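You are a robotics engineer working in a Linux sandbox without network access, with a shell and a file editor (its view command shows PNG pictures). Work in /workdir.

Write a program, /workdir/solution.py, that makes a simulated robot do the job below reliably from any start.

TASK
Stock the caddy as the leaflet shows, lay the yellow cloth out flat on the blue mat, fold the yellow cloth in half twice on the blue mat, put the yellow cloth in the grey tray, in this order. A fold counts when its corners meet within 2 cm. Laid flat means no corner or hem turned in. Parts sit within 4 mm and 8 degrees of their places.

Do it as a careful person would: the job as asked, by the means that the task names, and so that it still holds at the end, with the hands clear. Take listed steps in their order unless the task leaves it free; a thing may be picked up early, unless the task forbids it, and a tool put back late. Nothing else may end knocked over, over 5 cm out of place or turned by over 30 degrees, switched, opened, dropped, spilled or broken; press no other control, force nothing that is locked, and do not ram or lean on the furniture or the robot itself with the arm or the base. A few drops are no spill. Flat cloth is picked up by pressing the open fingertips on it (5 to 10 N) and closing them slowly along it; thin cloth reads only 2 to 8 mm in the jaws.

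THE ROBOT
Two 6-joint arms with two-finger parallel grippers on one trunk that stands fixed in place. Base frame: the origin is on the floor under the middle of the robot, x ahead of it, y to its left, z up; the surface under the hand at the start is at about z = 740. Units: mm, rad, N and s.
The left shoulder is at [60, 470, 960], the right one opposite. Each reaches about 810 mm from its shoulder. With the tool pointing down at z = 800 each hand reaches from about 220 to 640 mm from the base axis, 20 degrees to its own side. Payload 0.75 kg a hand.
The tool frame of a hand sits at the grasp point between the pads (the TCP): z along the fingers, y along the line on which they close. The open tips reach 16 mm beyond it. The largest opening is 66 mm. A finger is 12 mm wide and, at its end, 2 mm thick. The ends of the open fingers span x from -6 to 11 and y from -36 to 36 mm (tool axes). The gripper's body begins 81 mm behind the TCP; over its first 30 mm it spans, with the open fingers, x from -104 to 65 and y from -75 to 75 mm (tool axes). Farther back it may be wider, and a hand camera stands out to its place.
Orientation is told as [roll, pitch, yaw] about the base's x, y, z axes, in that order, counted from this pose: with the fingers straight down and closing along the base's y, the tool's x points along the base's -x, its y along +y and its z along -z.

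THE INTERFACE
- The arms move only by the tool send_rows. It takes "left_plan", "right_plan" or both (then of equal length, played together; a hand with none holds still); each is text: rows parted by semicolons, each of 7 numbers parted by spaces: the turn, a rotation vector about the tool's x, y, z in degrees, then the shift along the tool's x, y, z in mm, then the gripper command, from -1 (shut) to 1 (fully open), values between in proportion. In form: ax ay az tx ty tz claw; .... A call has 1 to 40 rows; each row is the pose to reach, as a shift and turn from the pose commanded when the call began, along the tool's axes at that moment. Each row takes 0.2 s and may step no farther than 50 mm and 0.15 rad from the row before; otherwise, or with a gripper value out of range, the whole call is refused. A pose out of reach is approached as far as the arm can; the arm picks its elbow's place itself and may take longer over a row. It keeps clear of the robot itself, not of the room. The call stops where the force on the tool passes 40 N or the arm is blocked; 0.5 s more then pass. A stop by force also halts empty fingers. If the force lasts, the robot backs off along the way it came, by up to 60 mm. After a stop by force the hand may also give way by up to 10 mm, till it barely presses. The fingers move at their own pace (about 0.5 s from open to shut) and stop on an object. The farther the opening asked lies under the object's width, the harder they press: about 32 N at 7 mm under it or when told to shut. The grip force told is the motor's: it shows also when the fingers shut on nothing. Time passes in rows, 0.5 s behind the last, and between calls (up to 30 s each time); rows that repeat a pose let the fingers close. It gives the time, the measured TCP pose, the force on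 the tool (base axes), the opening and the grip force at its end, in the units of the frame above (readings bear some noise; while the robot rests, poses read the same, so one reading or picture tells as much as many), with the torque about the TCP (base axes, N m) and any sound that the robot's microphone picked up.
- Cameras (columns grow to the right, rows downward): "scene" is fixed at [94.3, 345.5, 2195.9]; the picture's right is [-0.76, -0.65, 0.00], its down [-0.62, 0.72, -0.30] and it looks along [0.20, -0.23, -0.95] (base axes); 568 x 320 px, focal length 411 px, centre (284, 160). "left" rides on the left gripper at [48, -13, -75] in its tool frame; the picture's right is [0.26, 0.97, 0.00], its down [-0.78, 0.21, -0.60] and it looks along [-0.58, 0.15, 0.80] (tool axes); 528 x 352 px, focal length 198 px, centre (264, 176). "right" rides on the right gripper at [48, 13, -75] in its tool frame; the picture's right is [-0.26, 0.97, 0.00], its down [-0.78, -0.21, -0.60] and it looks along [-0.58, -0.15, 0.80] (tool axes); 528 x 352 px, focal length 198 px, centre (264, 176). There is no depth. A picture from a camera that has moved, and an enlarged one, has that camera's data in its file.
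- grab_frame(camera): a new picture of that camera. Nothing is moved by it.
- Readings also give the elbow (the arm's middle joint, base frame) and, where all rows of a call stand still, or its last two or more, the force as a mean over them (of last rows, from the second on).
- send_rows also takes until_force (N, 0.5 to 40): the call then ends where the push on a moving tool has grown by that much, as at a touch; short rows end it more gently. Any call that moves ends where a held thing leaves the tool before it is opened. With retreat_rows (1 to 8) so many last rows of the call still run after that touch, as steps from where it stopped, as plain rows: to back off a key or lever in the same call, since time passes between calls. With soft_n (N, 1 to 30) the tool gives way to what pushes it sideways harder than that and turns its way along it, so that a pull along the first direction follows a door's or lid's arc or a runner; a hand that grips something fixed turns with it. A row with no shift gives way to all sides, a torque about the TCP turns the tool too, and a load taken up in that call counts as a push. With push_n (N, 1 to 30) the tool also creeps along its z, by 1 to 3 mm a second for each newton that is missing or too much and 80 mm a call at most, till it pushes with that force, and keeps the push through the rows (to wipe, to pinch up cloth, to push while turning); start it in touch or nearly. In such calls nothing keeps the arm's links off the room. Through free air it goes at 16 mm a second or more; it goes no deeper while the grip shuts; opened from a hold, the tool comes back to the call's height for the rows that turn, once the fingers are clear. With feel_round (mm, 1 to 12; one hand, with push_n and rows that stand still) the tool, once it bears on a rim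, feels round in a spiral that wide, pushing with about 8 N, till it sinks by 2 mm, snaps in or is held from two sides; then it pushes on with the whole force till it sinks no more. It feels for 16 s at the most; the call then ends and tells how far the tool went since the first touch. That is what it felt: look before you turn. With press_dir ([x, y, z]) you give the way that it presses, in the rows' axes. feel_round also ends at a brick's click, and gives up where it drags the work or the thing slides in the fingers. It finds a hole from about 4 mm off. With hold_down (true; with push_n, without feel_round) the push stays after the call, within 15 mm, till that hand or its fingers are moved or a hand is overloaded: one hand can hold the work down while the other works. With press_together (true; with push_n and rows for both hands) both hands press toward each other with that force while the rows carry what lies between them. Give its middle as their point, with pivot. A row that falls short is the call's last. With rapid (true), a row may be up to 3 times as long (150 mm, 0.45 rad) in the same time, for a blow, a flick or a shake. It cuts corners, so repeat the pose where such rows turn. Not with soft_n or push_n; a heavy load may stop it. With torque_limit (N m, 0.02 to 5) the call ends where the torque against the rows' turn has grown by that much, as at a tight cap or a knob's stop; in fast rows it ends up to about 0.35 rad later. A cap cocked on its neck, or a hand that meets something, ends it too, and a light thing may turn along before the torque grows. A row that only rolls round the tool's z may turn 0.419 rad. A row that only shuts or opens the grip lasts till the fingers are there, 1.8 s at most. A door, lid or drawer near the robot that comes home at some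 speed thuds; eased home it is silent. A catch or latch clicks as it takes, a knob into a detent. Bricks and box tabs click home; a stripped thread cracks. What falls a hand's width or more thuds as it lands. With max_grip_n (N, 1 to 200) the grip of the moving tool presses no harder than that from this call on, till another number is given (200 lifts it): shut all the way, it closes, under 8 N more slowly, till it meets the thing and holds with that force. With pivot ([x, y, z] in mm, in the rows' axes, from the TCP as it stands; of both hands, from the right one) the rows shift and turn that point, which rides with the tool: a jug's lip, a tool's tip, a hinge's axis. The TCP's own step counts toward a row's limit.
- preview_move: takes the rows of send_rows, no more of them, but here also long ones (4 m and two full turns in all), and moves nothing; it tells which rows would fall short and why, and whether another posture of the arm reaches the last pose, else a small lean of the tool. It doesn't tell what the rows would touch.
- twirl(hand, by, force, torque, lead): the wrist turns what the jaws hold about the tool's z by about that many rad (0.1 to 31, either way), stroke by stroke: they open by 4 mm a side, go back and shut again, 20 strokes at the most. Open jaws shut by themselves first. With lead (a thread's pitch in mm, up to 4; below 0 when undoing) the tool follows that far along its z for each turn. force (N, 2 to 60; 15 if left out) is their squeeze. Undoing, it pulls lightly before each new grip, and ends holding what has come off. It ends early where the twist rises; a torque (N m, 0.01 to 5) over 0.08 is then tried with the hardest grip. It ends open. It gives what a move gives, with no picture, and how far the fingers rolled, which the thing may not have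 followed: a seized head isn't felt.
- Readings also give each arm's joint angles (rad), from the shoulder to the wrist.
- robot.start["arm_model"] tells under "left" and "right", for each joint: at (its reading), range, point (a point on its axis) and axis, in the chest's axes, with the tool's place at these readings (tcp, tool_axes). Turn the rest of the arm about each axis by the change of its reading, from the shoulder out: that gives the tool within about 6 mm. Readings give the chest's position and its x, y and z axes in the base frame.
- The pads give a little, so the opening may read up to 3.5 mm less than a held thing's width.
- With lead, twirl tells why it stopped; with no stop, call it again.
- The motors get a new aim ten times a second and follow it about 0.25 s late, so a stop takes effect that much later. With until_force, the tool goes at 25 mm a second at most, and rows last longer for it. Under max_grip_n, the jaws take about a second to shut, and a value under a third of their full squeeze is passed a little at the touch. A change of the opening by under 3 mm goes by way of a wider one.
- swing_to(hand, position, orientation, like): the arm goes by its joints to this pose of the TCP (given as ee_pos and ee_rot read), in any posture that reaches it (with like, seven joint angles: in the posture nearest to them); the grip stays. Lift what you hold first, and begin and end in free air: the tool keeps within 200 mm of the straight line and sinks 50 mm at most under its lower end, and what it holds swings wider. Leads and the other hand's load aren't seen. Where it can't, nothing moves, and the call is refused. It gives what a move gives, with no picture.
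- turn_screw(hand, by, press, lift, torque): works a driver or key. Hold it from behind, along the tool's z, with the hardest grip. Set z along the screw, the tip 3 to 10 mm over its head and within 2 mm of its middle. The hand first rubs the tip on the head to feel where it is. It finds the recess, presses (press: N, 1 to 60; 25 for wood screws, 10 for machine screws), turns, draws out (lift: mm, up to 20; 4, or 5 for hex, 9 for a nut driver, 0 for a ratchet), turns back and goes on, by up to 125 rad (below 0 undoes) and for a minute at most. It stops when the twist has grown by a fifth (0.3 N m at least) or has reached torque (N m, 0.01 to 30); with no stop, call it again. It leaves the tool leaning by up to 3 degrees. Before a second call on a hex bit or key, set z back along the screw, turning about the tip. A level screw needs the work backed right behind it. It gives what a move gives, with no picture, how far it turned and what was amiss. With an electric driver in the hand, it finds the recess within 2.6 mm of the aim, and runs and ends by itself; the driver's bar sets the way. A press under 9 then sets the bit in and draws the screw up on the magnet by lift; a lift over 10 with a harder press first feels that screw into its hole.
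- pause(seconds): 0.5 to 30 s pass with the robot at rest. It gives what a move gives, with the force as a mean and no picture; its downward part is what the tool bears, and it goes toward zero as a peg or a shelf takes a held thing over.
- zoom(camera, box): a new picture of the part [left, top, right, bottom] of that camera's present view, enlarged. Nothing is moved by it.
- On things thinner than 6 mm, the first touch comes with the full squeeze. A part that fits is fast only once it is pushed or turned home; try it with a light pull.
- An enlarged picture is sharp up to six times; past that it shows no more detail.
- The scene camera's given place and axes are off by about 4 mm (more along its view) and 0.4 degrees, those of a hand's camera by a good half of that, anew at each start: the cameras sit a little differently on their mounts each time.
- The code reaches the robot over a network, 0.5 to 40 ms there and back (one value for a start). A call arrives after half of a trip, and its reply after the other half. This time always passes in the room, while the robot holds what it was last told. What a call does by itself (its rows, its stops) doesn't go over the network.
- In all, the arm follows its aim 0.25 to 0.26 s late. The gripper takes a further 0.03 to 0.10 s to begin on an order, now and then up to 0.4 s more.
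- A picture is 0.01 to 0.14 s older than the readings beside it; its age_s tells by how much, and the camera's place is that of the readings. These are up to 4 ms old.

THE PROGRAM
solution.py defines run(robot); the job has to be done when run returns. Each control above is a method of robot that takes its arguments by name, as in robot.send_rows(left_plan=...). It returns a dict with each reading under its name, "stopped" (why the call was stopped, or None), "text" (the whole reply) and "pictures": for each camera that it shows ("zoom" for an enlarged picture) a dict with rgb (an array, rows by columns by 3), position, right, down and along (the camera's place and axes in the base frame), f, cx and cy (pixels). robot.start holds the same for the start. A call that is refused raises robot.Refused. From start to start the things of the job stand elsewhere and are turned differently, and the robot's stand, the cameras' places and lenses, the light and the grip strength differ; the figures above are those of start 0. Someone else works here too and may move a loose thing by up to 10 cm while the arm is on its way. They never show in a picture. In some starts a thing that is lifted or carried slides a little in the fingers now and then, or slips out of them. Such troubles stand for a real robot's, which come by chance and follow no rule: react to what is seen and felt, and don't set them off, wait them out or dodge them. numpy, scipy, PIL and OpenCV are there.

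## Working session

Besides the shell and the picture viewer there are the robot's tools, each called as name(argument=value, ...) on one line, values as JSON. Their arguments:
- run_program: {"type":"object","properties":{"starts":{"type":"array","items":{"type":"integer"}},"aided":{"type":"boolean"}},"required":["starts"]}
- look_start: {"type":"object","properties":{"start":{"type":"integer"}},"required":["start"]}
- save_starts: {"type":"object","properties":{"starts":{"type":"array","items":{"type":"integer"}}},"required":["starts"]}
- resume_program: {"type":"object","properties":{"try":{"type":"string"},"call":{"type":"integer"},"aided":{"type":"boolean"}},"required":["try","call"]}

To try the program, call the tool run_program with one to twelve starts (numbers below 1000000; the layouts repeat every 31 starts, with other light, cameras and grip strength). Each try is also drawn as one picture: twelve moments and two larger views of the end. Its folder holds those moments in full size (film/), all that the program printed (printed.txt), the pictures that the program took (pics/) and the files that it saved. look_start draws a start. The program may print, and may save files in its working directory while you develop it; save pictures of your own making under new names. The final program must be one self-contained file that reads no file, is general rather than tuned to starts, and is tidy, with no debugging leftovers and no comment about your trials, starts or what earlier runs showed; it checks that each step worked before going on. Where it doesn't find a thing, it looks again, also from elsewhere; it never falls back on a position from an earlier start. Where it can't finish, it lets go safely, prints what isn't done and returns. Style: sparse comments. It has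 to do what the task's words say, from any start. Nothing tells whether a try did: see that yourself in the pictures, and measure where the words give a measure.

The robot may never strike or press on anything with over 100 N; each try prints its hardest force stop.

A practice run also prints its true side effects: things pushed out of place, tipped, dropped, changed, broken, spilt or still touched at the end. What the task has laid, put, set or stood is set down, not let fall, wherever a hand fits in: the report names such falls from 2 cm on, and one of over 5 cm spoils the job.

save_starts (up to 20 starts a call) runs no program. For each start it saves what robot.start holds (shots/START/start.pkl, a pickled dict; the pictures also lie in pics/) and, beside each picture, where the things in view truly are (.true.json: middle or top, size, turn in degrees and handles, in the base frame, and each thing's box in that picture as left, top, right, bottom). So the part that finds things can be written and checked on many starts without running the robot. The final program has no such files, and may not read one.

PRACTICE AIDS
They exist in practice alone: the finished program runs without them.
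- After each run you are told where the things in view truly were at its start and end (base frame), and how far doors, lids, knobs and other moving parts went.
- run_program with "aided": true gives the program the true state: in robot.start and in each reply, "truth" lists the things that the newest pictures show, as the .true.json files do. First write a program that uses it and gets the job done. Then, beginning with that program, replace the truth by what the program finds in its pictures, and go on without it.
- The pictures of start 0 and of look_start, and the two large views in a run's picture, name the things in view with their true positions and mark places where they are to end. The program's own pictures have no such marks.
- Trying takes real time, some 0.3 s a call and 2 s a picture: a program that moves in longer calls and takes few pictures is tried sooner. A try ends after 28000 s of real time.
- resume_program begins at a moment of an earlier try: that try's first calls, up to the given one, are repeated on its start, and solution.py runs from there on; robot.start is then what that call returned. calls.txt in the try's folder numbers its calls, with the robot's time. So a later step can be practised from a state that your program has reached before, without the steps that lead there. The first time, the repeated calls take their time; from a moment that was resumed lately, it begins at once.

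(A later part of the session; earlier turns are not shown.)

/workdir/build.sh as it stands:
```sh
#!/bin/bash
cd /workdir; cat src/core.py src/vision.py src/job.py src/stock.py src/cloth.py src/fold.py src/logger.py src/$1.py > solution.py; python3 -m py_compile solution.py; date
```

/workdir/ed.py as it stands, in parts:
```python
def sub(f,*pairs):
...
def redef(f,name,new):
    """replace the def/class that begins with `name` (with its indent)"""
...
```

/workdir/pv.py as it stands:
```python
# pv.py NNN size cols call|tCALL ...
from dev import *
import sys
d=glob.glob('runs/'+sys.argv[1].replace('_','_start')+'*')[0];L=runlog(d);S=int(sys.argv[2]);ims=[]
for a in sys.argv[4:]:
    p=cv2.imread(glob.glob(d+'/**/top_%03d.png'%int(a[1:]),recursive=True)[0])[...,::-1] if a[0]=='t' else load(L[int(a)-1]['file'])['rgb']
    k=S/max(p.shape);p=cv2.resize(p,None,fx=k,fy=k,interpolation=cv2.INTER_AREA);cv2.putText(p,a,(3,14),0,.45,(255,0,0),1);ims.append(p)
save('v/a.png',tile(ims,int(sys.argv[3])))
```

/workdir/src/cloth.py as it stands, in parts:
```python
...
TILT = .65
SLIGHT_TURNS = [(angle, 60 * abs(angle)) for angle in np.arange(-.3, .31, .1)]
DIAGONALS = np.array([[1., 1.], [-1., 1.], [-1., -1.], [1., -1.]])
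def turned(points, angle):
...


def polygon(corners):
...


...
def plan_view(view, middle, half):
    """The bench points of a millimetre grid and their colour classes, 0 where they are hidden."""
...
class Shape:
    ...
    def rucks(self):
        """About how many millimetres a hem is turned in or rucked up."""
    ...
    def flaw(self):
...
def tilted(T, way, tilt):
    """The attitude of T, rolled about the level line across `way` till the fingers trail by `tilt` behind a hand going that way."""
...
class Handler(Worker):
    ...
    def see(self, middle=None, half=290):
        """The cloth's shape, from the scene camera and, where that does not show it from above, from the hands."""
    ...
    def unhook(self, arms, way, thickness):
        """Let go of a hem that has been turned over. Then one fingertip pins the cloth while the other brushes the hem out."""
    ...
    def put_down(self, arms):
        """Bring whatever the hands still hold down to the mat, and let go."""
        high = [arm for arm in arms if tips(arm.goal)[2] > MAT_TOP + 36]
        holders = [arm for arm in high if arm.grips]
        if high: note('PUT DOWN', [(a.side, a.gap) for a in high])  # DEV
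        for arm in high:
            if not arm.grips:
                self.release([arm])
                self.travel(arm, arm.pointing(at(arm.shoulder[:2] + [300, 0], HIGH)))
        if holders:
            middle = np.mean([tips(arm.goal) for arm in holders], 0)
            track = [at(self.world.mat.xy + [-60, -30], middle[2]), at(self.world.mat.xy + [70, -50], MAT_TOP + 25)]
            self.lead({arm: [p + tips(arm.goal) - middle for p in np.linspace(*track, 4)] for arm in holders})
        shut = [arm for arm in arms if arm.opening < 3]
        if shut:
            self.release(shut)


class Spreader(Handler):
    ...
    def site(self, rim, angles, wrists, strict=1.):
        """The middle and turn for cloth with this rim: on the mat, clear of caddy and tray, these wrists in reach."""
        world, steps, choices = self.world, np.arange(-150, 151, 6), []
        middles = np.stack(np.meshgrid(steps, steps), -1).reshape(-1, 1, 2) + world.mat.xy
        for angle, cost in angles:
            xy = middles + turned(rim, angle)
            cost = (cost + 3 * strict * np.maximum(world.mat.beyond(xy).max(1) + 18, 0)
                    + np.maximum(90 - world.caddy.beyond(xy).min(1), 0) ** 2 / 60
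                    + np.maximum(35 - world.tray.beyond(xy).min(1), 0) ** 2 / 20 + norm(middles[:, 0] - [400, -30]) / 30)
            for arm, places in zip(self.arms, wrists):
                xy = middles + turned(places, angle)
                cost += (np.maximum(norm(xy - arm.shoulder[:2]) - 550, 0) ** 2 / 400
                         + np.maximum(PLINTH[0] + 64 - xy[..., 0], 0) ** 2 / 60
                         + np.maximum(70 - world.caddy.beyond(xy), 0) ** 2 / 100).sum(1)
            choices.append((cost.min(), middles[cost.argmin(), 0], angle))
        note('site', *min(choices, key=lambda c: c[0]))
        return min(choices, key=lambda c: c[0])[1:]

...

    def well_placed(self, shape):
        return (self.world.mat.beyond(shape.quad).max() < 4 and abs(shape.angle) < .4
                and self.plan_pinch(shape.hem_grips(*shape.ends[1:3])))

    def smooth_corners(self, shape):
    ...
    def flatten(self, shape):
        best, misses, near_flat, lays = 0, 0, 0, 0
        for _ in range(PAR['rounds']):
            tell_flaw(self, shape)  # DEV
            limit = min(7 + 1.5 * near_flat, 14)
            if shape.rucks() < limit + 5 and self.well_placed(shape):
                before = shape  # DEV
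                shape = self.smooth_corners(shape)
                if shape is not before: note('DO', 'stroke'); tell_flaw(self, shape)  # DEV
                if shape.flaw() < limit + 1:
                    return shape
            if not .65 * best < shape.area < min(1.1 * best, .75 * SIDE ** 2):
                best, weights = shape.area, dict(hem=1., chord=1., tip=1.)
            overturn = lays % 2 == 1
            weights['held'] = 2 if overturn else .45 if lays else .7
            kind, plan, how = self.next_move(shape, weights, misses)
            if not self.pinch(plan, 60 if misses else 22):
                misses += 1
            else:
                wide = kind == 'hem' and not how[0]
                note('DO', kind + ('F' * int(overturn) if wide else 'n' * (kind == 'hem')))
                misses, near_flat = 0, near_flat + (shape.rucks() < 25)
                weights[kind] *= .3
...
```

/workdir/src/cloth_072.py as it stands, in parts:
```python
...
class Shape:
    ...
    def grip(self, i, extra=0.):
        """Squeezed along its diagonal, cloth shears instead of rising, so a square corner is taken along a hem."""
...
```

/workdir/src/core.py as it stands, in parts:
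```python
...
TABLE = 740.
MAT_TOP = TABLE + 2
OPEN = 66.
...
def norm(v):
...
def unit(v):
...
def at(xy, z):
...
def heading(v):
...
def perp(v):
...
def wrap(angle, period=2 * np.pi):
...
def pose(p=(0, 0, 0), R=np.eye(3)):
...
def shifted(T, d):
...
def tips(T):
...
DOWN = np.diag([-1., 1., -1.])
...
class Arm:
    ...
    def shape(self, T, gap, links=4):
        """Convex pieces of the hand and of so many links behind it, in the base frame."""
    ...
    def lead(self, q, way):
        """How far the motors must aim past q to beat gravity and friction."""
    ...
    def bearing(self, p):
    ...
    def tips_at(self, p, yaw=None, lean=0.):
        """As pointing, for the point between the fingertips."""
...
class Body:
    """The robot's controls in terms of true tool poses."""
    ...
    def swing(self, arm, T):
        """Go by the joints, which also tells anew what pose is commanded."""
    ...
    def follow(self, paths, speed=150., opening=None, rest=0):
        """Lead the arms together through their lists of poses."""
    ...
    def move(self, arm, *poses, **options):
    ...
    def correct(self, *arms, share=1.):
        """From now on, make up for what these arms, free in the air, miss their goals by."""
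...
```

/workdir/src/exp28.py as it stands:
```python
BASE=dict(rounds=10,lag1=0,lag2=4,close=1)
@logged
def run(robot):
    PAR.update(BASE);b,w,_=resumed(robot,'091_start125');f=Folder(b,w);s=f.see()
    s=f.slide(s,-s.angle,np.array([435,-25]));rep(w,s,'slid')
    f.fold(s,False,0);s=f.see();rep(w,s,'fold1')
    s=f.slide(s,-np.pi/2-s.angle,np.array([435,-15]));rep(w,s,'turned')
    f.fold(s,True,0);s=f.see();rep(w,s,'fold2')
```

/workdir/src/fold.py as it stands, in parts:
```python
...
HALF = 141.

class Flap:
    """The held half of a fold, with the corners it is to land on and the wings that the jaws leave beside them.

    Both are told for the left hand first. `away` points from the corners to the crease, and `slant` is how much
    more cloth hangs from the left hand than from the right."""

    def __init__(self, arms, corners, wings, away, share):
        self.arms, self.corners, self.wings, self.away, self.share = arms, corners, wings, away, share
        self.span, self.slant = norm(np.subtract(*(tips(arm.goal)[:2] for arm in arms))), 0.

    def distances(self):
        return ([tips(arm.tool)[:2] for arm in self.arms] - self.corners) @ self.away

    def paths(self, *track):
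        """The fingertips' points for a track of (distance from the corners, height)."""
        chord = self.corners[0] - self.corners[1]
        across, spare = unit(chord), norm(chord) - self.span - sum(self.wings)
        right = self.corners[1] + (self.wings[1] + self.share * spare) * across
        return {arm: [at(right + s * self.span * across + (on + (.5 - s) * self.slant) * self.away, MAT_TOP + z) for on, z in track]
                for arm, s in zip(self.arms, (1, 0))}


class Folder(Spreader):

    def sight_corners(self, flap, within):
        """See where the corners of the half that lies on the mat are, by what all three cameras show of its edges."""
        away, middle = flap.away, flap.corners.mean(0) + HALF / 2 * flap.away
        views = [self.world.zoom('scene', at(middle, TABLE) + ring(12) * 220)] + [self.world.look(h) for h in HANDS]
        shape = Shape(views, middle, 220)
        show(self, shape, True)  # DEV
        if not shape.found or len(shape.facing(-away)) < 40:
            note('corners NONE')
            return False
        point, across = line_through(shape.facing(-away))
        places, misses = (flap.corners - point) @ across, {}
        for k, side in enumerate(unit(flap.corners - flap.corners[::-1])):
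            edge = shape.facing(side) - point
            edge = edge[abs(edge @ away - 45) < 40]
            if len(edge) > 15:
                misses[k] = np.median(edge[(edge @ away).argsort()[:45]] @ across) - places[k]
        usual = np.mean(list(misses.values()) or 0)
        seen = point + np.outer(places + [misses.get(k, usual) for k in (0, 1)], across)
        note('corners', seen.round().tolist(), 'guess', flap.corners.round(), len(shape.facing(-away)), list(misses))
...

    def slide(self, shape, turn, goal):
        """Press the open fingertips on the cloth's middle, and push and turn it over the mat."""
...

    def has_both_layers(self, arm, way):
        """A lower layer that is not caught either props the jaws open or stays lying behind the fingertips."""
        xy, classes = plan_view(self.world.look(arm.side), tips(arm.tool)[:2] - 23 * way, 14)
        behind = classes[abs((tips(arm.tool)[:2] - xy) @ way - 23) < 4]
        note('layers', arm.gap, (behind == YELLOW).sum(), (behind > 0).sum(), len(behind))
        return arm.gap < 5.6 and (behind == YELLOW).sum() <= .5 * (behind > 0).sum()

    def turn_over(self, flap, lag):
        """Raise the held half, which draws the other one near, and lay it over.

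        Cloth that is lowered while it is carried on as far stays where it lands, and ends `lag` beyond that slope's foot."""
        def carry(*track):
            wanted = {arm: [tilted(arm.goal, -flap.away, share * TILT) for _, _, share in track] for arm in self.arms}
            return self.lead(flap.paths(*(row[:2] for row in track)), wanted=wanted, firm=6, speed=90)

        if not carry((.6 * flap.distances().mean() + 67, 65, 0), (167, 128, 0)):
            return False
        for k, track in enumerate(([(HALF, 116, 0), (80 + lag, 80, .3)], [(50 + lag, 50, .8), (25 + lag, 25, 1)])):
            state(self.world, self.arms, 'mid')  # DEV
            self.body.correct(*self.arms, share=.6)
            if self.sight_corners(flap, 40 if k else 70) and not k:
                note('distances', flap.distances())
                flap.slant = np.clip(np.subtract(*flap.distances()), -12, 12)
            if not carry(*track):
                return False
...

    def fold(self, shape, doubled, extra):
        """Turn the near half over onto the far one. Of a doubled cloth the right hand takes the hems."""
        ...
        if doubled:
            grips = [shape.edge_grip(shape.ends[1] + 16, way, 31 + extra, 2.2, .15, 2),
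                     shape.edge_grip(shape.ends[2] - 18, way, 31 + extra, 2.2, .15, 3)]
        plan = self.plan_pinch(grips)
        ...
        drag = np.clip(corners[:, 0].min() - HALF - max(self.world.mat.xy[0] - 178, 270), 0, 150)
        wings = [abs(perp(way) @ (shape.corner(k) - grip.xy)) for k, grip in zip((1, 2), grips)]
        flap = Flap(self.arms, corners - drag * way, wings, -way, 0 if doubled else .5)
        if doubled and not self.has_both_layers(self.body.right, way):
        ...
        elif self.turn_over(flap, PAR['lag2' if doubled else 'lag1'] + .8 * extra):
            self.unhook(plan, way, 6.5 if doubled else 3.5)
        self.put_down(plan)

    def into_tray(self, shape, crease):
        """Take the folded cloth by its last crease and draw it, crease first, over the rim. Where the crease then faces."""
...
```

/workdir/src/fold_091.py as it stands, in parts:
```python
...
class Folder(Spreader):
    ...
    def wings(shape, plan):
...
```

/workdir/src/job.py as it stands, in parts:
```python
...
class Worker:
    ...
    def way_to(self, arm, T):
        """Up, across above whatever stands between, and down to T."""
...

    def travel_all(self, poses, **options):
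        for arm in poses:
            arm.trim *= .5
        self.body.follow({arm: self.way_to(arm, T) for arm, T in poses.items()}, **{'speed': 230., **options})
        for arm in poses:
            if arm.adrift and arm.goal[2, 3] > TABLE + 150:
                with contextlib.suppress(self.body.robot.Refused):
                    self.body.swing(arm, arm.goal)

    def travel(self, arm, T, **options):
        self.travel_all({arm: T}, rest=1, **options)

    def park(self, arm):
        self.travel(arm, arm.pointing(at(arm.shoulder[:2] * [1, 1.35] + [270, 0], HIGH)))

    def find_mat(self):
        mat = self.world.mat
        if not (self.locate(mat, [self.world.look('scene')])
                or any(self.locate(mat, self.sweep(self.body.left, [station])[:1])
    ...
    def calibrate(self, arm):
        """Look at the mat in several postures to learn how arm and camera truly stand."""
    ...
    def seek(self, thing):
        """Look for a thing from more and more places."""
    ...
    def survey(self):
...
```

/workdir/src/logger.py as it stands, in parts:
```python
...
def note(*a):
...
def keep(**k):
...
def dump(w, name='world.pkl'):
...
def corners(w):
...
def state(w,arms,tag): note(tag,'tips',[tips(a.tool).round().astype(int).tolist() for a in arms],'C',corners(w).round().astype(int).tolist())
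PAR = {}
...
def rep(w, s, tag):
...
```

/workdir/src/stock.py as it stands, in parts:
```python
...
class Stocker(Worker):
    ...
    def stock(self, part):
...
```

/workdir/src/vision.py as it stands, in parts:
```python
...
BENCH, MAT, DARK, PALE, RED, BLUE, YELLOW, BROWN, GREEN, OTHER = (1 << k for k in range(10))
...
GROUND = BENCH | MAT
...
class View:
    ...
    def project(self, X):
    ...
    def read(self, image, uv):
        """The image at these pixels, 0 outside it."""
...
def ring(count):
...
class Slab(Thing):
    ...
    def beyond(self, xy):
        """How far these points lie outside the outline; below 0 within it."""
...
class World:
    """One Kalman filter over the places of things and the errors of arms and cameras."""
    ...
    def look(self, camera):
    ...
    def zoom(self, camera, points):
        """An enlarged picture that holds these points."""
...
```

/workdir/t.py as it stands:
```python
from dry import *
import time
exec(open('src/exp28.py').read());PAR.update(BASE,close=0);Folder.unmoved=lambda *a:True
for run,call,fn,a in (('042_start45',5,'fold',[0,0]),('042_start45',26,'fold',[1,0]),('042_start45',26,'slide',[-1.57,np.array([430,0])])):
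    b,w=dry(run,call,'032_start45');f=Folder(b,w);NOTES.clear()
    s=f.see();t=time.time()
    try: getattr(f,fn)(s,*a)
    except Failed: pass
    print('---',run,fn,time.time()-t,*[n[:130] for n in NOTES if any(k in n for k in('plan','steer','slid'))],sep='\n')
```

```bash
cd /workdir && cat > e.py <<'E'
from ed import *
redef('fold','class Flap','''
class Flap:
    """The held half of a fold, with the corners it is to land on and the wings that the jaws leave beside them.

    Both are told for the left hand first; `way` points from the crease to the corners."""

    def __init__(self, arms, corners, wings, share):
        self.arms, self.corners, self.wings, self.share = arms, corners, wings, share
        self.span = norm(np.subtract(*(tips(arm.goal)[:2] for arm in arms)))

    @property
    def way(self):
        return perp(unit(self.corners[1] - self.corners[0]))

    def paths(self, track):
        """The fingertips' points for a track of (distance from the corners, height)."""
        across, spare = perp(self.way), norm(self.corners[0] - self.corners[1]) - self.span - sum(self.wings)
        right = self.corners[1] + (self.wings[1] + self.share * spare) * across
        return {arm: [at(right + s * self.span * across - back * self.way, MAT_TOP + z) for back, z, *_ in track]
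                for arm, s in zip(self.arms, (1, 0))}


def edge_offset(view, corner, along, outward):
    """How far outward of its supposed place the cloth's edge runs beside a corner; None where it is hidden."""
    steps = np.arange(-45, 55)
    xy = corner + np.arange(14, 50, 2)[:, None, None] * along + steps[:, None] * outward
    classes = view.read(view.classes, view.project(np.dstack([xy, np.full(xy.shape[:2], MAT_TOP + 3)])))
    ends = [(line, np.flatnonzero(line == YELLOW).max(initial=0)) for line in classes]
    found = [steps[end] + 1 for line, end in ends if end and (line[end:end + 8] & GROUND > 0).sum() > 2]
    return np.median(found) if len(found) > 5 else None
''')
redef('fold','    def sight_corners','''
    def sight_corners(self, flap, within):
        """Each hand looks where its corner of the lying half has got to."""
        way = flap.way
        for arm, corner, side in zip(self.arms, flap.corners, (perp(way), -perp(way))):
            view, seen = self.world.look(arm.side), corner.copy()
            for along, outward in 2 * ((-side, way), (-way, side)):
                seen += (edge_offset(view, seen, along, outward) or 0) * outward
            note('corner', arm.side, seen.round(), 'guess', corner.round(), [edge_offset(view, seen, *k) for k in ((-side, way), (-way, side))])
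            corner += np.clip(seen - corner, -within, within)
''')
redef('fold','    def turn_over','''
    def turn_over(self, flap, lag):
        """Raise the held half, which draws the other one near, and lay it over.

        Cloth that is lowered while it is carried on as far stays where it lands, and ends `lag` beyond that slope's foot."""
        back = np.mean(flap.corners - [tips(arm.tool)[:2] for arm in self.arms], 0) @ flap.way
        for within, track in ((0, [(.6 * back + 67, 65, 0), (167, 128, 0)]), (45, [(HALF, 118, 0), (85 + lag, 85, .3)]),
                              (25, [(50 + lag, 50, .8)]), (12, [(25 + lag, 25, 1)])):
            if within:
                self.body.correct(*self.arms, share=.6)
                self.sight_corners(flap, within)
            wanted = {arm: [tilted(arm.goal, flap.way, share * TILT) for _, _, share in track] for arm in self.arms}
            if not self.lead(flap.paths(track), wanted=wanted, firm=6, speed=90):
                return False
            state(self.world, self.arms, 'mid')  # DEV
        return True
''')
sub('fold','wings, -way, 0 if','wings, 0 if','self.unhook(plan, way, 6.5','self.unhook(plan, flap.way, 6.5')
sub('exp28','lag1=0,lag2=4','lag1=8,lag2=12')
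E
python e.py && ./build.sh exp28 && python t.py 2>&1 | tail -3; sed -i 's/\*" *$/*"/' pv.py
```

```text
slide
0.43808460235595703
[0] slid right [0 0 0] [ -4.35  -5.45 -12.18]
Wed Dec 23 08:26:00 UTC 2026
```

resume_program(try="091_start125", call=315, aided=true)

```text
start 125: the program ran to its end; ended at 627 s after 82 calls; force stops 0; side effects: none; picture: runs/098_start125/film.png
truly, at the start (base frame, mm): cleaning caddy middle [369.0, 323.0, 757.0], turned -94.0 degrees; alcohol dispenser middle [740.0, 273.0, 789.0], turned 45.0 degrees; flux remover can middle [587.0, 228.0, 802.0], turned 25.0 degrees; lacquer bottle middle [573.0, 460.0, 786.0], turned -50.0 degrees; swab tube middle [653.0, 276.0, 792.0], turned 6.0 degrees; flux bottle middle [327.0, 96.0, 792.0], turned 149.0 degrees; solder tube middle [531.0, 203.0, 780.0], turned 97.0 degrees; yellow cloth middle [639.0, -377.0, 756.0], its own corners [[586.0, -391.0, 740.0], [625.0, -458.0, 751.0], [759.0, -335.0, 741.0], [601.0, -328.0, 741.0]], 28% lying open; blue mat top [475.0, -40.0, 742.0], turned -90.0 degrees; clean tray top [408.0, -375.0, 744.0], turned -90.0 degrees; grey tray middle [408.0, -375.0, 750.0], turned -90.0 degrees
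truly, at the end (base frame, mm): cleaning caddy middle [369.0, 323.0, 757.0], turned -94.0 degrees; alcohol dispenser middle [399.0, 382.0, 794.0], turned -58.0 degrees; flux remover can middle [397.0, 315.0, 807.0], turned -36.0 degrees; lacquer bottle middle [393.0, 255.0, 791.0], turned 39.0 degrees; swab tube middle [337.0, 386.0, 797.0], turned 7.0 degrees; flux bottle middle [335.0, 318.0, 795.0], turned -155.0 degrees; solder tube middle [331.0, 260.0, 785.0], turned 119.0 degrees; yellow cloth middle [398.0, 12.0, 747.0], its own corners [[435.0, -83.0, 743.0], [433.0, -83.0, 754.0], [461.0, -61.0, 743.0], [381.0, 69.0, 770.0]], 28% lying open; blue mat top [475.0, -40.0, 742.0], turned -90.0 degrees; clean tray top [408.0, -375.0, 744.0], turned -90.0 degrees; grey tray middle [408.0, -375.0, 750.0], turned -90.0 degrees
```

```bash
cd /workdir; grep -v -E "steer|unmoved|corner-tip|cloth \[" runs/098*/notes.txt | cut -c1-200; grep -n "corner-tip\|=====" runs/098*/notes.txt | cut -d' ' -f1 | tr '\n' ' '
```

```text
[3] site 23.63 [443.88  -5.16] 0.00
[8] slid right [6.1 8.9 5.5] [-3.66  4.36  0.57]
[11] ===== slid 3d [276. 272. 263. 276.] xy [275. 272. 263. 275.] diag [394. 374.] sides [271. 263. 281. 285.] ang [105.  85. 118.  80.] area 279.26
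[11] plan 1.61 [('left', [315.0, 89.0], 0, 2, 38), ('right', [300.0, -135.0], 0, 6, 38)]
[18] nipped [2.4, 2.2] [[0.0, -1.0, 3.0], [2.0, 0.0, -0.0]] [[-1.0, 2.0, 19.0], [-1.0, -4.0, 21.0]]
[19] up tips [[314, 88, 767], [301, -135, 762]] C [[555, 127, 743], [312, 112, 765], [302, -154, 762], [551, -148, 761]]
[19] gaps [2.2, 2.0]
[20] mid tips [[277, 92, 873], [278, -131, 869]] C [[454, 142, 743], [274, 116, 870], [279, -150, 868], [458, -130, 762]]
[21] corner left [454. 142.] guess [443. 122.] [np.float64(0.0), np.float64(0.0)]
[22] corner right [ 462. -138.] guess [ 443. -158.] [np.float64(0.0), np.float64(0.0)]
[23] mid tips [[362, 108, 827], [369, -115, 828]] C [[460, 145, 743], [360, 131, 825], [369, -133, 828], [449, -128, 762]]
[24] corner left [458. 147.] guess [454. 142.] [np.float64(0.0), np.float64(0.0)]
[25] corner right [ 456. -134.] guess [ 462. -138.] [np.float64(0.0), np.float64(0.0)]
[26] mid tips [[400, 117, 792], [399, -107, 792]] C [[462, 146, 743], [399, 141, 789], [399, -125, 792], [448, -127, 762]]
[27] corner left [462. 148.] guess [458. 147.] [np.float64(0.0), np.float64(0.0)]
[28] corner right [ 454. -136.] guess [ 456. -134.] [np.float64(0.0), np.float64(0.0)]
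[29] mid tips [[427, 116, 768], [422, -106, 767]] C [[467, 147, 743], [425, 140, 767], [422, -124, 768], [448, -127, 761]]
[30] let go tips [[428, 115, 791], [422, -106, 793]] C [[467, 148, 743], [434, 143, 764], [425, -124, 764], [448, -126, 761]]
[33] dabbed tips [[438, 117, 790], [432, -107, 788]] C [[467, 149, 743], [468, 145, 757], [463, -123, 758], [452, -135, 747]]
[35] PUT DOWN [('left', 63.8), ('right', 61.6)]
[43] ===== fold1 3d [284.  15. 268.  20.] xy [284.   4. 268.  16.] diag [272. 281.] sides [122. 290. 137. 279.] ang [135. 109. 110. 102.] area 199.12
[46] slid right [5.7 9.7 3.8] [-3.02  3.64  0.84]
[49] ===== turned 3d [285.  13. 270.  19.] xy [285.   3. 270.  16.] diag [273. 282.] sides [289. 143. 272. 132.] ang [102. 106. 127. 103.] area 199.64
[49] plan 12.32 [('left', [301.0, 31.0], 8, 17, 40), ('right', [314.0, -80.0], 0, 6, 40)]
[56] nipped [4.6, 1.8] [[10.0, -3.0, 3.0], [12.0, 3.0, -0.0]] [[-6.0, 4.0, 20.0], [-6.0, -4.0, 16.0]]
[57] up tips [[323, 33, 767], [335, -79, 763]] C [[576, -55, 743], [574, -55, 758], [337, -82, 785], [295, -55, 751]]
[57] gaps [4.6, 1.8]
[58] layers 1.80 33 145 225
[59] mid tips [[276, 44, 865], [281, -69, 867]] C [[461, -69, 743], [458, -69, 757], [284, -75, 889], [250, 44, 787]]
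[60] corner left [483.  66.] guess [443.  57.] [np.float64(2.0), np.float64(0.0)]
[61] corner right [464. -69.] guess [450. -84.] [np.float64(0.0), np.float64(0.0)]
[62] mid tips [[389, 76, 829], [373, -32, 828]] C [[450, -70, 743], [447, -70, 756], [379, -39, 849], [331, 77, 784]]
[63] corner left [482.  61.] guess [483.  66.] [None, np.float64(0.0)]
[64] corner right [456. -68.] guess [464. -69.] [np.float64(0.0), None]
[65] mid tips [[424, 78, 793], [402, -35, 792]] C [[450, -70, 743], [447, -70, 756], [414, -41, 811], [359, 77, 774]]
[66] corner left [482.  58.] guess [482.  61.] [None, np.float64(0.0)]
[67] corner right [454. -67.] guess [456. -68.] [np.float64(0.0), None]
[68] mid tips [[447, 72, 769], [423, -38, 767]] C [[449, -71, 743], [446, -71, 757], [437, -46, 784], [383, 73, 778]]
[69] let go tips [[446, 72, 795], [420, -35, 794]] C [[451, -72, 743], [448, -72, 754], [469, -46, 743], [384, 76, 773]]
[72] dabbed tips [[456, 68, 794], [433, -38, 792]] C [[440, -78, 743], [438, -78, 754], [466, -56, 743], [386, 74, 770]]
[74] PUT DOWN [('left', 63.8), ('right', 63.8)]
[82] ===== fold2 3d [164.  11.  37. 155.] xy [161.   2.  36. 153.] diag [ 34. 161.] sides [116. 138. 124. 175.] ang [112. 110. 129. 103.] area 148.38
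[82] real 206.15 cpu 13.20
5:[11] 28:[31] 29:[32] 32:[34] 33:[35] 36:[43] 39:[49] 63:[70] 64:[71] 67:[73] 68:[74] 71:[82] 
```

```bash
cd /workdir && python pv.py 098 400 4 31 32 34 35 t43 t49 51 52 58 60 61 t82
```

```text
(no output)
```

View /workdir/v/a.png

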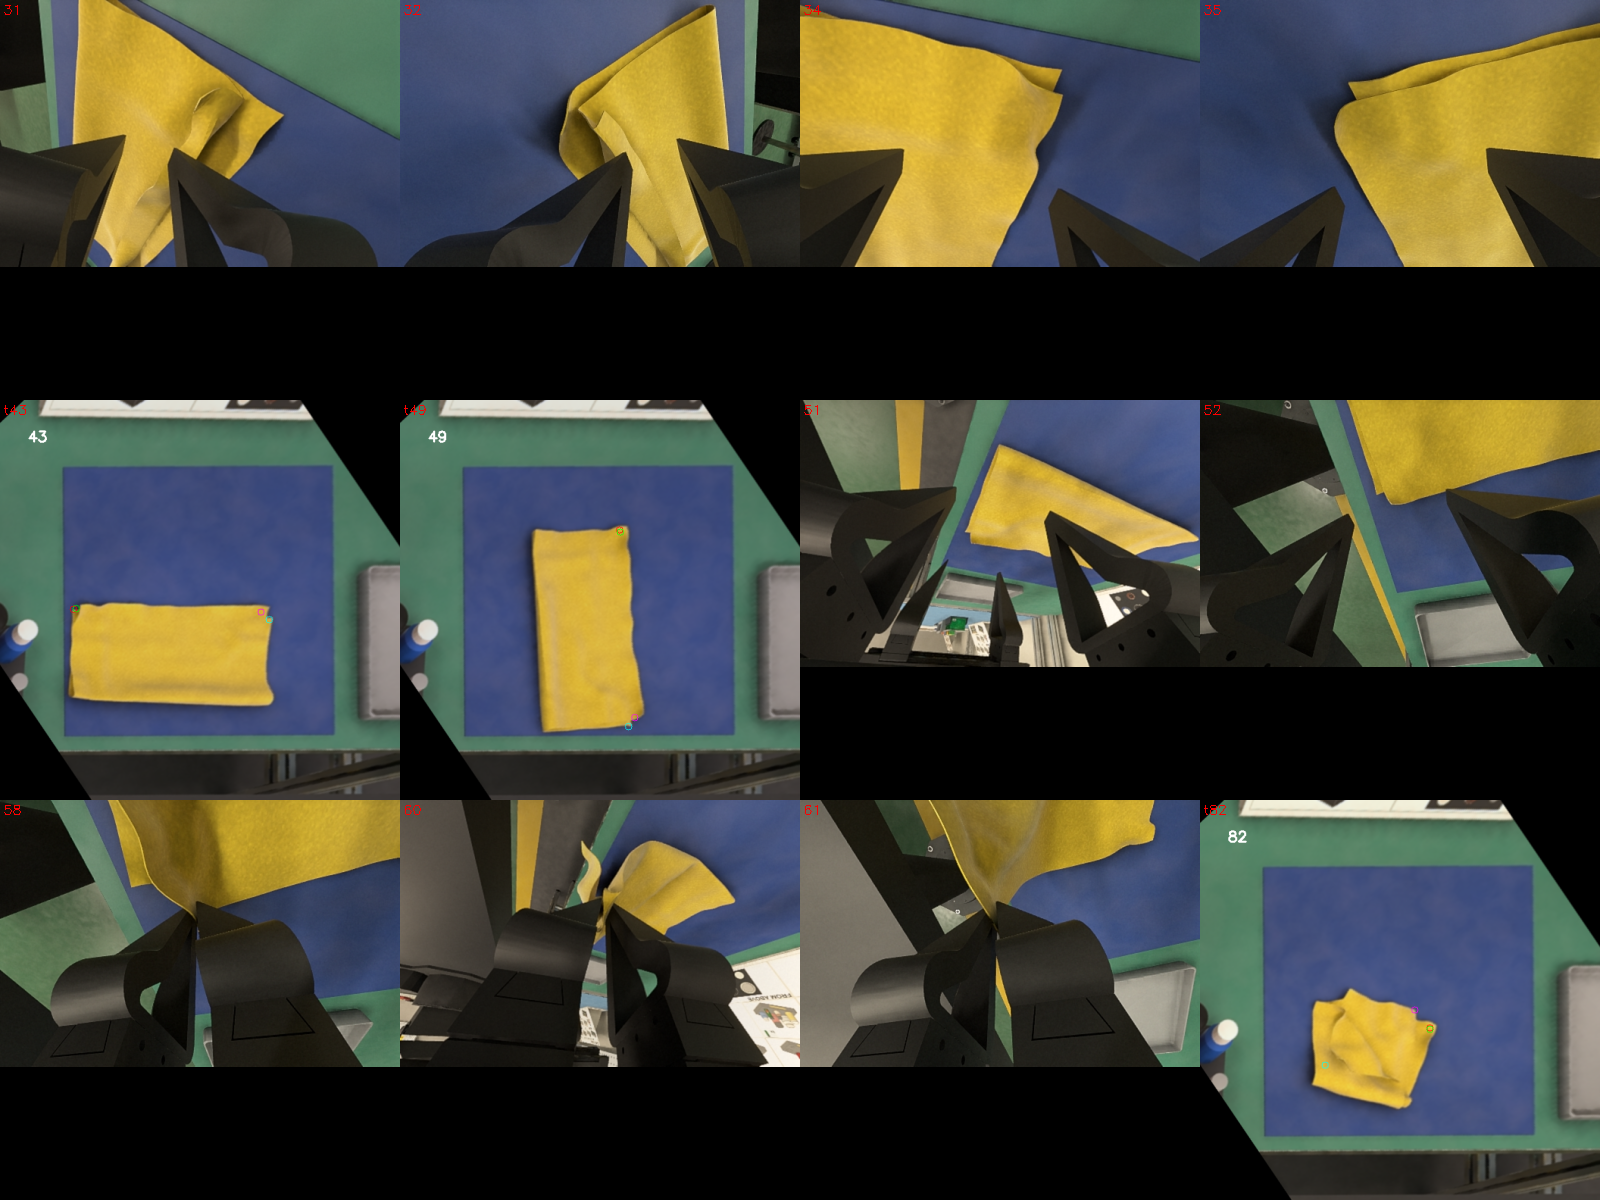

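```bash
cd /workdir && cat > e.py <<'E'
from ed import *
redef('fold','    def has_both_layers','''
    def has_both_layers(self, arm, way):
        """A lower layer that is not caught either props the jaws open or stays lying behind the fingertips."""
        xy, classes = plan_view(self.world.look(arm.side), tips(arm.tool)[:2], 60)
        back, inboard = np.moveaxis((xy - tips(arm.tool)[:2]) @ np.c_[-way, perp(way)], -1, 0)
        behind = classes[(abs(back - 28) < 5) & (abs(inboard - 12) < 24)]
        note('layers', arm.gap, (behind == YELLOW).sum(), (behind > 0).sum(), len(behind))
        return arm.gap < 5.6 and (behind == YELLOW).sum() <= .25 * (behind > 0).sum()
''')
sub('fold','shape.ends[1] + 16,','shape.ends[1] + 11,','shape.ends[2] - 18,','shape.ends[2] - 26 - extra // 2,')
sub('exp28','lag1=8,lag2=12','lag1=17,lag2=20','-np.pi/2-s.angle,np.array([435,-15])','-1.62-s.angle,np.array([440,-15])')
E
python e.py && ./build.sh exp28; cat > n.sh <<'E'
grep -v -E "steer|unmoved|corner-tip|cloth \[|PUT DOWN|gaps|site" runs/$1*/notes.txt | sed 's/np.float64//g' | cut -c1-200; grep "corner-tip\|=====\|layers" runs/$1*/notes.txt | cut -d' ' -f1 | tr '\n' ' '
E
```

```text
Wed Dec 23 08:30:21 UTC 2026
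```

resume_program(try="091_start125", call=315, aided=true)

```text
start 125: the program ran to its end; ended at 625 s after 85 calls; force stops 0; side effects: none; picture: runs/099_start125/film.png
truly, at the start (base frame, mm): cleaning caddy middle [369.0, 323.0, 757.0], turned -94.0 degrees; alcohol dispenser middle [740.0, 273.0, 789.0], turned 45.0 degrees; flux remover can middle [587.0, 228.0, 802.0], turned 25.0 degrees; lacquer bottle middle [573.0, 460.0, 786.0], turned -50.0 degrees; swab tube middle [653.0, 276.0, 792.0], turned 6.0 degrees; flux bottle middle [327.0, 96.0, 792.0], turned 149.0 degrees; solder tube middle [531.0, 203.0, 780.0], turned 97.0 degrees; yellow cloth middle [639.0, -377.0, 756.0], its own corners [[586.0, -391.0, 740.0], [625.0, -458.0, 751.0], [759.0, -335.0, 741.0], [601.0, -328.0, 741.0]], 28% lying open; blue mat top [475.0, -40.0, 742.0], turned -90.0 degrees; clean tray top [408.0, -375.0, 744.0], turned -90.0 degrees; grey tray middle [408.0, -375.0, 750.0], turned -90.0 degrees
truly, at the end (base frame, mm): cleaning caddy middle [369.0, 323.0, 757.0], turned -94.0 degrees; alcohol dispenser middle [399.0, 382.0, 794.0], turned -58.0 degrees; flux remover can middle [397.0, 315.0, 807.0], turned -36.0 degrees; lacquer bottle middle [393.0, 255.0, 791.0], turned 39.0 degrees; swab tube middle [337.0, 386.0, 797.0], turned 7.0 degrees; flux bottle middle [335.0, 318.0, 795.0], turned -155.0 degrees; solder tube middle [331.0, 260.0, 785.0], turned 119.0 degrees; yellow cloth middle [406.0, 12.0, 745.0], its own corners [[449.0, -77.0, 743.0], [449.0, -67.0, 745.0], [465.0, -59.0, 747.0], [465.0, -51.0, 750.0]], 27% lying open; blue mat top [475.0, -40.0, 742.0], turned -90.0 degrees; clean tray top [408.0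, -375.0, 744.0], turned -90.0 degrees; grey tray middle [408.0, -375.0, 750.0], turned -90.0 degrees
```

```bash
cd /workdir; bash n.sh 099
```

```text
[8] slid right [6.4 9.2 5.9] [-3.68  4.7   0.55]
[11] ===== slid 3d [275. 272. 263. 276.] xy [274. 272. 263. 275.] diag [394. 373.] sides [270. 264. 281. 285.] ang [106.  90. 123.  76.] area 279.08
[11] plan 1.62 [('left', [316.0, 89.0], 0, 2, 38), ('right', [300.0, -136.0], 0, 6, 38)]
[19] nipped [2.2, 2.0] [[-2.0, -3.0, 4.0], [-2.0, -1.0, 0.0]] [[0.0, -0.0, 13.0], [-3.0, -4.0, 14.0]]
[20] up tips [[317, 84, 776], [302, -133, 768]] C [[558, 124, 743], [319, 101, 770], [303, -148, 766], [548, -152, 761]]
[21] mid tips [[280, 91, 879], [279, -130, 874]] C [[447, 146, 743], [282, 109, 873], [280, -145, 872], [455, -126, 762]]
[22] corner left [449. 145.] guess [444. 121.] [(0.0), (0.0)]
[23] corner right [ 458. -135.] guess [ 443. -159.] [(0.5), (0.0)]
[24] mid tips [[348, 109, 831], [357, -113, 832]] C [[455, 149, 743], [350, 127, 825], [357, -128, 831], [444, -125, 762]]
[25] corner left [453. 151.] guess [449. 145.] [(0.0), (0.0)]
[26] corner right [ 451. -131.] guess [ 458. -135.] [(0.0), (0.0)]
[27] mid tips [[386, 120, 794], [385, -103, 792]] C [[458, 150, 743], [388, 137, 788], [385, -117, 791], [443, -124, 762]]
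[28] corner left [457. 152.] guess [453. 151.] [(0.0), (0.0)]
[29] corner right [ 449. -132.] guess [ 451. -131.] [(0.0), (0.0)]
[30] mid tips [[413, 121, 770], [408, -102, 768]] C [[470, 150, 743], [415, 138, 764], [409, -115, 767], [439, -124, 761]]
[31] let go tips [[411, 119, 793], [407, -101, 792]] C [[470, 149, 743], [420, 134, 759], [438, -114, 764], [441, -126, 759]]
[34] dabbed tips [[423, 122, 791], [417, -104, 789]] C [[473, 150, 743], [455, 149, 758], [446, -115, 760], [441, -129, 754]]
[46] ===== fold1 3d [281.  23. 264.  16.] xy [281.  18. 264.  15.] diag [267. 278.] sides [139. 297. 121. 286.] ang [102.  90.  94. 121.] area 199.90
[49] slid right [-3.9 -3.1  2.7] [-0.11  1.06  1.22]
[52] ===== turned 3d [283.  23. 267.  17.] xy [283.  17. 267.  15.] diag [269. 282.] sides [283. 126. 281. 136.] ang [111. 110. 134. 113.] area 198.64
[52] plan 15.09 [('left', [308.0, 31.0], -8, 22, 40), ('right', [312.0, -59.0], 0, 6, 40)]
[59] nipped [3.5, 2.2] [[11.0, -3.0, 3.0], [13.0, 3.0, 0.0]] [[-5.0, 4.0, 21.0], [-4.0, -1.0, 16.0]]
[60] up tips [[330, 34, 767], [333, -60, 762]] C [[574, -78, 743], [572, -61, 758], [344, -83, 773], [335, -73, 772]]
[61] layers 2.20 0 430 478
[62] mid tips [[276, 46, 865], [279, -47, 868]] C [[471, -60, 743], [468, -42, 757], [294, -68, 878], [282, -60, 878]]
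[63] corner left [476.  82.] guess [443.  53.] [(-1.0), (0.0)]
[64] corner right [474. -63.] guess [446. -87.] [(0.0), (0.0)]
[65] mid tips [[371, 72, 827], [373, -21, 828]] C [[459, -62, 743], [460, -44, 758], [388, -42, 835], [377, -33, 838]]
[66] corner left [487.  82.] guess [476.  82.] [(0.0), (0.0)]
[67] corner right [465. -63.] guess [474. -63.] [(0.0), None]
[68] mid tips [[417, 81, 792], [404, -11, 792]] C [[456, -61, 743], [458, -43, 758], [417, -35, 794], [409, -25, 799]]
[69] corner left [487.  80.] guess [487.  82.] [None, (0.0)]
[70] corner right [459. -62.] guess [465. -63.] [(0.0), None]
[71] mid tips [[439, 78, 768], [423, -13, 766]] C [[456, -61, 743], [457, -42, 759], [434, -36, 762], [427, -28, 771]]
[72] let go tips [[441, 79, 795], [420, -10, 794]] C [[462, -67, 743], [463, -49, 758], [463, -44, 759], [426, -13, 793]]
[75] dabbed tips [[451, 73, 793], [434, -14, 792]] C [[454, -72, 743], [454, -62, 745], [470, -54, 747], [470, -46, 750]]
[85] ===== fold2 3d [31. 10. 18.  9.] xy [31. 10. 18.  8.] diag [24. 23.] sides [131. 149. 136. 136.] ang [128. 106.  92. 138.] area 145.96
[85] real 262.40 cpu 11.14
[11] [32] [33] [35] [36] [46] [52] [61] [73] [74] [76] [77] [85] 
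```

```bash
cd /workdir && python pv.py 099 400 4 t46 t52 61 70 73 74 77 t85
```

```text
(no output)
```

View /workdir/v/a.png

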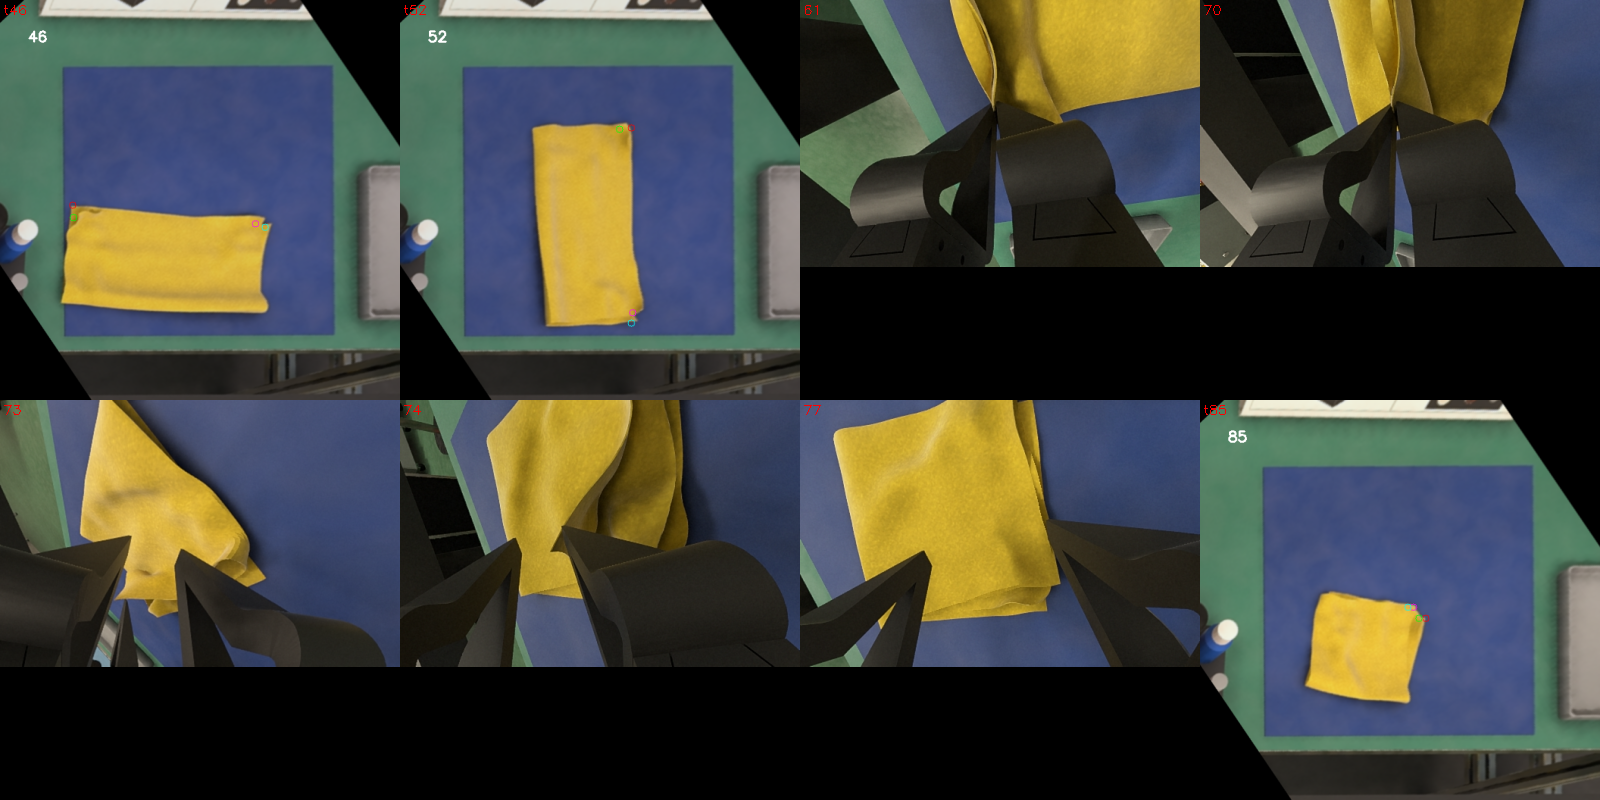

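```bash
cd /workdir && cat > e.py <<'E'
from ed import *
redef('fold','class Flap','''
class Flap:
    """The held half of a fold and the corners it is to land on, the left one first.

    The right hand goes `wing` inside its corner; without one the hands go midway."""

    def __init__(self, arms, corners, wing):
        self.arms, self.corners, self.wing = arms, corners, wing
        self.span = norm(np.subtract(*(tips(arm.goal)[:2] for arm in arms)))

    @property
    def way(self):
        """From the crease to the corners."""
        return perp(unit(self.corners[1] - self.corners[0]))

    def paths(self, track):
        """The fingertips' points for a track of (distance from the corners, height)."""
        wing = self.wing or (norm(self.corners[0] - self.corners[1]) - self.span) / 2
        return {arm: [at(self.corners[1] + inside * perp(self.way) - back * self.way, MAT_TOP + z) for back, z, _ in track]
                for arm, inside in zip(self.arms, (wing + self.span, wing))}
''')
sub('fold','''        wings = [abs(perp(way) @ (shape.corner(k) - grip.xy)) for k, grip in zip((1, 2), grips)]
''','','wings, 0 if doubled else .5)','doubled and 22 + extra / 2)')
s=open('src/fold.py').read();i=s.index('    def slide');j=s.index('    def has_both');slide=s[i:j];open('src/fold.py','w').write(s[:i]+s[j:])
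redef('cloth','    def well_placed',slide+'''    def bring(self, shape, middle, angle):
        """Slide the cloth to this place, unless it is there."""
        for _ in range(3):
            turn = wrap(angle - shape.angle, np.pi / 2)
            if abs(turn) < .13 and norm(shape.middle - middle) < 25 and self.world.mat.beyond(shape.quad).max() < 0:
                break
            shape = self.slide(shape, turn, middle)
        return shape
''')
sub('cloth','''            limit = min(7 + 1.5 * near_flat, 14)
            if shape.rucks() < limit + 5 and self.well_placed(shape):
                before = shape  # DEV
                shape = self.smooth_corners(shape)
''','''            limit = min(9 + near_flat, 14)
            if shape.rucks() < limit + 5:
                shape = self.bring(shape, self.centre, self.angle)
                before = shape  # DEV
                shape = self.smooth_corners(shape)
''','if shape.flaw() < limit + 1:','if shape.flaw() < limit + 1 and self.world.mat.beyond(shape.quad).max() < 4:',
"2 if overturn else .45","1 if overturn else .45",'.max(1) + 18, 0)','.max(1) + 28, 0)',
'''        high = [arm for arm in arms if tips(arm.goal)[2] > MAT_TOP + 36]''','''        high = [arm for arm in arms if tips(arm.goal)[2] > MAT_TOP + 36 and arm.opening < 3]''')
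sub('fold','''    def into_tray''','''    def turn_strip(self, shape):
        """Turn the once-folded cloth till its hems face right."""
        middle, angle = self.site(polygon(DIAGONALS * [HALF, HALF / 2]), SLIGHT_TURNS,
                                  [[(30, 110 * s), (-200, 110 * s)] for s in (1, -1)])
        return self.bring(self.slide(shape, angle - shape.angle - np.pi / 2, middle), middle, angle)

    def halve(self, shape, doubled):
        """Fold once, trying again as long as the cloth stays as it was."""
        for extra in (0, 0, 5, 9):
            self.fold(shape, doubled, extra)
            before, shape = shape, self.see()
            if abs(shape.area / before.area - 1) > .06 or abs(shape.sides - before.sides).max() > 25:
                break
        return shape

    def into_tray''')
redef('job','    def travel_all','''
    def travel_all(self, poses, **options):
        """Go together; if that is cut short, back away from the other hand and go one by one."""
        def go(arms):
            return self.body.follow({arm: self.way_to(arm, poses[arm]) for arm in arms}, **{'speed': 230., **options})

        for arm in poses:
            arm.trim *= .5
        if not go(poses):
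            note('UNJAM')
            for arm in poses:
                self.body.move(arm, shifted(arm.goal, at(25 * unit(arm.shoulder - arm.goal[:3, 3]), 30)), speed=80)
                go([arm])
        for arm in poses:
            if arm.adrift and arm.goal[2, 3] > TABLE + 150:
                with contextlib.suppress(self.body.robot.Refused):
                    self.body.swing(arm, arm.goal)
''')
E
python e.py; cat > src/exp29.py <<'E'
BASE=dict(rounds=12,lag1=15,lag2=27,close=0)
def closeups(f,s,ks,tag):
    a=f.body.right
    for k in ks:
        p=s.quad[k];out=unit(turned(DIAGONALS[k],s.angle));q=p-22*out;b=a.bearing(q)
        f.travel(a,a.tips_at(at(q,MAT_TOP+95),b+np.clip(wrap(heading(-out)-b),-2.2,2.2)),opening=OPEN);v=f.world.zoom('right',at(q,MAT_TOP)+ring(8)*68)
        keep(close=tag,spot=q,cam=v.pose(),out=out,C=corners(f.world),points=s.points,gain=f.world.gains['right'])
def worst(w,n):
    C=corners(w);return np.sort(norm((C-np.roll(C,1,0))[:,:2]))[n]
def cycle(f,w,s):
    s=f.flatten(s);rep(w,s,'flat')
    s=f.halve(s,False);rep(w,s,'fold1');f.held=list(s.quad[1:3])
    if worst(w,1)>45: closeups(f,s,[3],'fold1');return s
    s=f.turn_strip(s);rep(w,s,'turned');closeups(f,s,[2,3],'fold1');f.held=list(s.quad[:2])
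    if worst(w,1)>25: return s
    s=f.halve(s,True);rep(w,s,'fold2');closeups(f,s,[3],'fold2');f.held=list(s.quad[:3])
    if worst(w,3)>35: return s
    c=f.into_tray(s,np.array([-1,0]));s=f.see(w.tray.xy+[0,100]);rep(w,s,'tray');note('in',w.tray.beyond(s.points).max(),s.middle-w.tray.xy)
    closeups(f,s,[(unit(s.quad-s.middle)@(perp(c)-c)).argmax()],'tray')
    return s
@logged
def run(robot):
    PAR.update(BASE)
    b=Body(robot);w=World(b);k=Stocker(b,w)
    k.survey()
    for p in w.parts:
        note('==',p.name,b.reply['time_s']);k.stock(p)
    k.park(b.left);k.calibrate(b.right);k.seek(w.tray);dump(w)
    f=Folder(b,w);s=f.see(w.mat.xy+[100,-200],380)
    while b.reply['time_s']<700:
        note('===== flatten',b.reply['time_s'])
        s=cycle(f,w,s)
E
cat t.py; cat dry.py | head -40
```

```text
from dry import *
import time
exec(open('src/exp28.py').read());PAR.update(BASE,close=0);Folder.unmoved=lambda *a:True
for run,call,fn,a in (('042_start45',5,'fold',[0,0]),('042_start45',26,'fold',[1,0]),('042_start45',26,'slide',[-1.57,np.array([430,0])])):
    b,w=dry(run,call,'032_start45');f=Folder(b,w);NOTES.clear()
    s=f.see();t=time.time()
    try: getattr(f,fn)(s,*a)
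    except Failed: pass
    print('---',run,fn,time.time()-t,*[n[:130] for n in NOTES if any(k in n for k in('plan','steer','slid'))],sep='\n')
# dry run: a kinematic robot that shows stored pictures
from hv import *
class Dry:
    Refused=Exception
    def __init__(s,b): s.b=b;s.start=b.robot.start;s.t=0
    def send_rows(s,**k):
        r=dict(stopped=None,text='',time_s=s.t)
        for h,a in s.b.arms.items():
            T,g=a.read,a.gap
            if h+'_plan' in k:
                v=np.array(k[h+'_plan'].split(';')[-1].split(),float);q=a.joints(a.aim@pose(v[3:6],rot(np.radians(v[:3]))));T=a.forward(q-a.lead(q,a.way));g=max(2,(v[6]+1)*33)
            r.update({h+'_ee_pos':T[:3,3],h+'_ee_rot':Rotation.from_matrix(T[:3,:3]@DOWN).as_euler('xyz'),h+'_finger_gap':g,h+'_contact_force':[0,0,0]})
        return r
    def grab_frame(s,camera,box=None):
        if camera=='scene': p=s.pic
        else:
            a=s.b.arms[camera];C=a.read@a.mount;p=dict(s.start['pictures'][camera],position=C[:3,3],right=C[:3,0],down=C[:3,1],along=C[:3,2]);p['rgb']=0*p['rgb']
        return dict(pictures={camera:p,'zoom':p})
    zoom=grab_frame
import lib
def dry(run,call,base=None):
    b,w=world_of(base or run);L=runlog('runs/'+run);b.take([l['reply'] for l in L[:call] if 'left_ee_pos' in l['reply']][-1])
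    for a in b.arms.values(): a.aim=a.read;a.goal=a.tool
    b.robot=Dry(b);b.robot.pic=load(L[call-1]['file']);lib.show=lambda *a:0;lib.state=lambda *a:0
    return b,w
if __name__=='__main__':
    for run,call in (('031_start10',241),('031_start13',212),('031_start5',261),('031_start12',254)):
        b,w=dry(run,call);f=Folder(b,w);NOTES.clear()
        def stop(a): Folder.put_down(f,a);raise StopIteration
        f.put_down=stop
        try: f.flatten()
        except StopIteration: pass
        print('\n'.join(n for n in NOTES if 'press' not in n and 'shut' not in n and 'room [60, 60]' not in n and 'unmoved' not in n))
```

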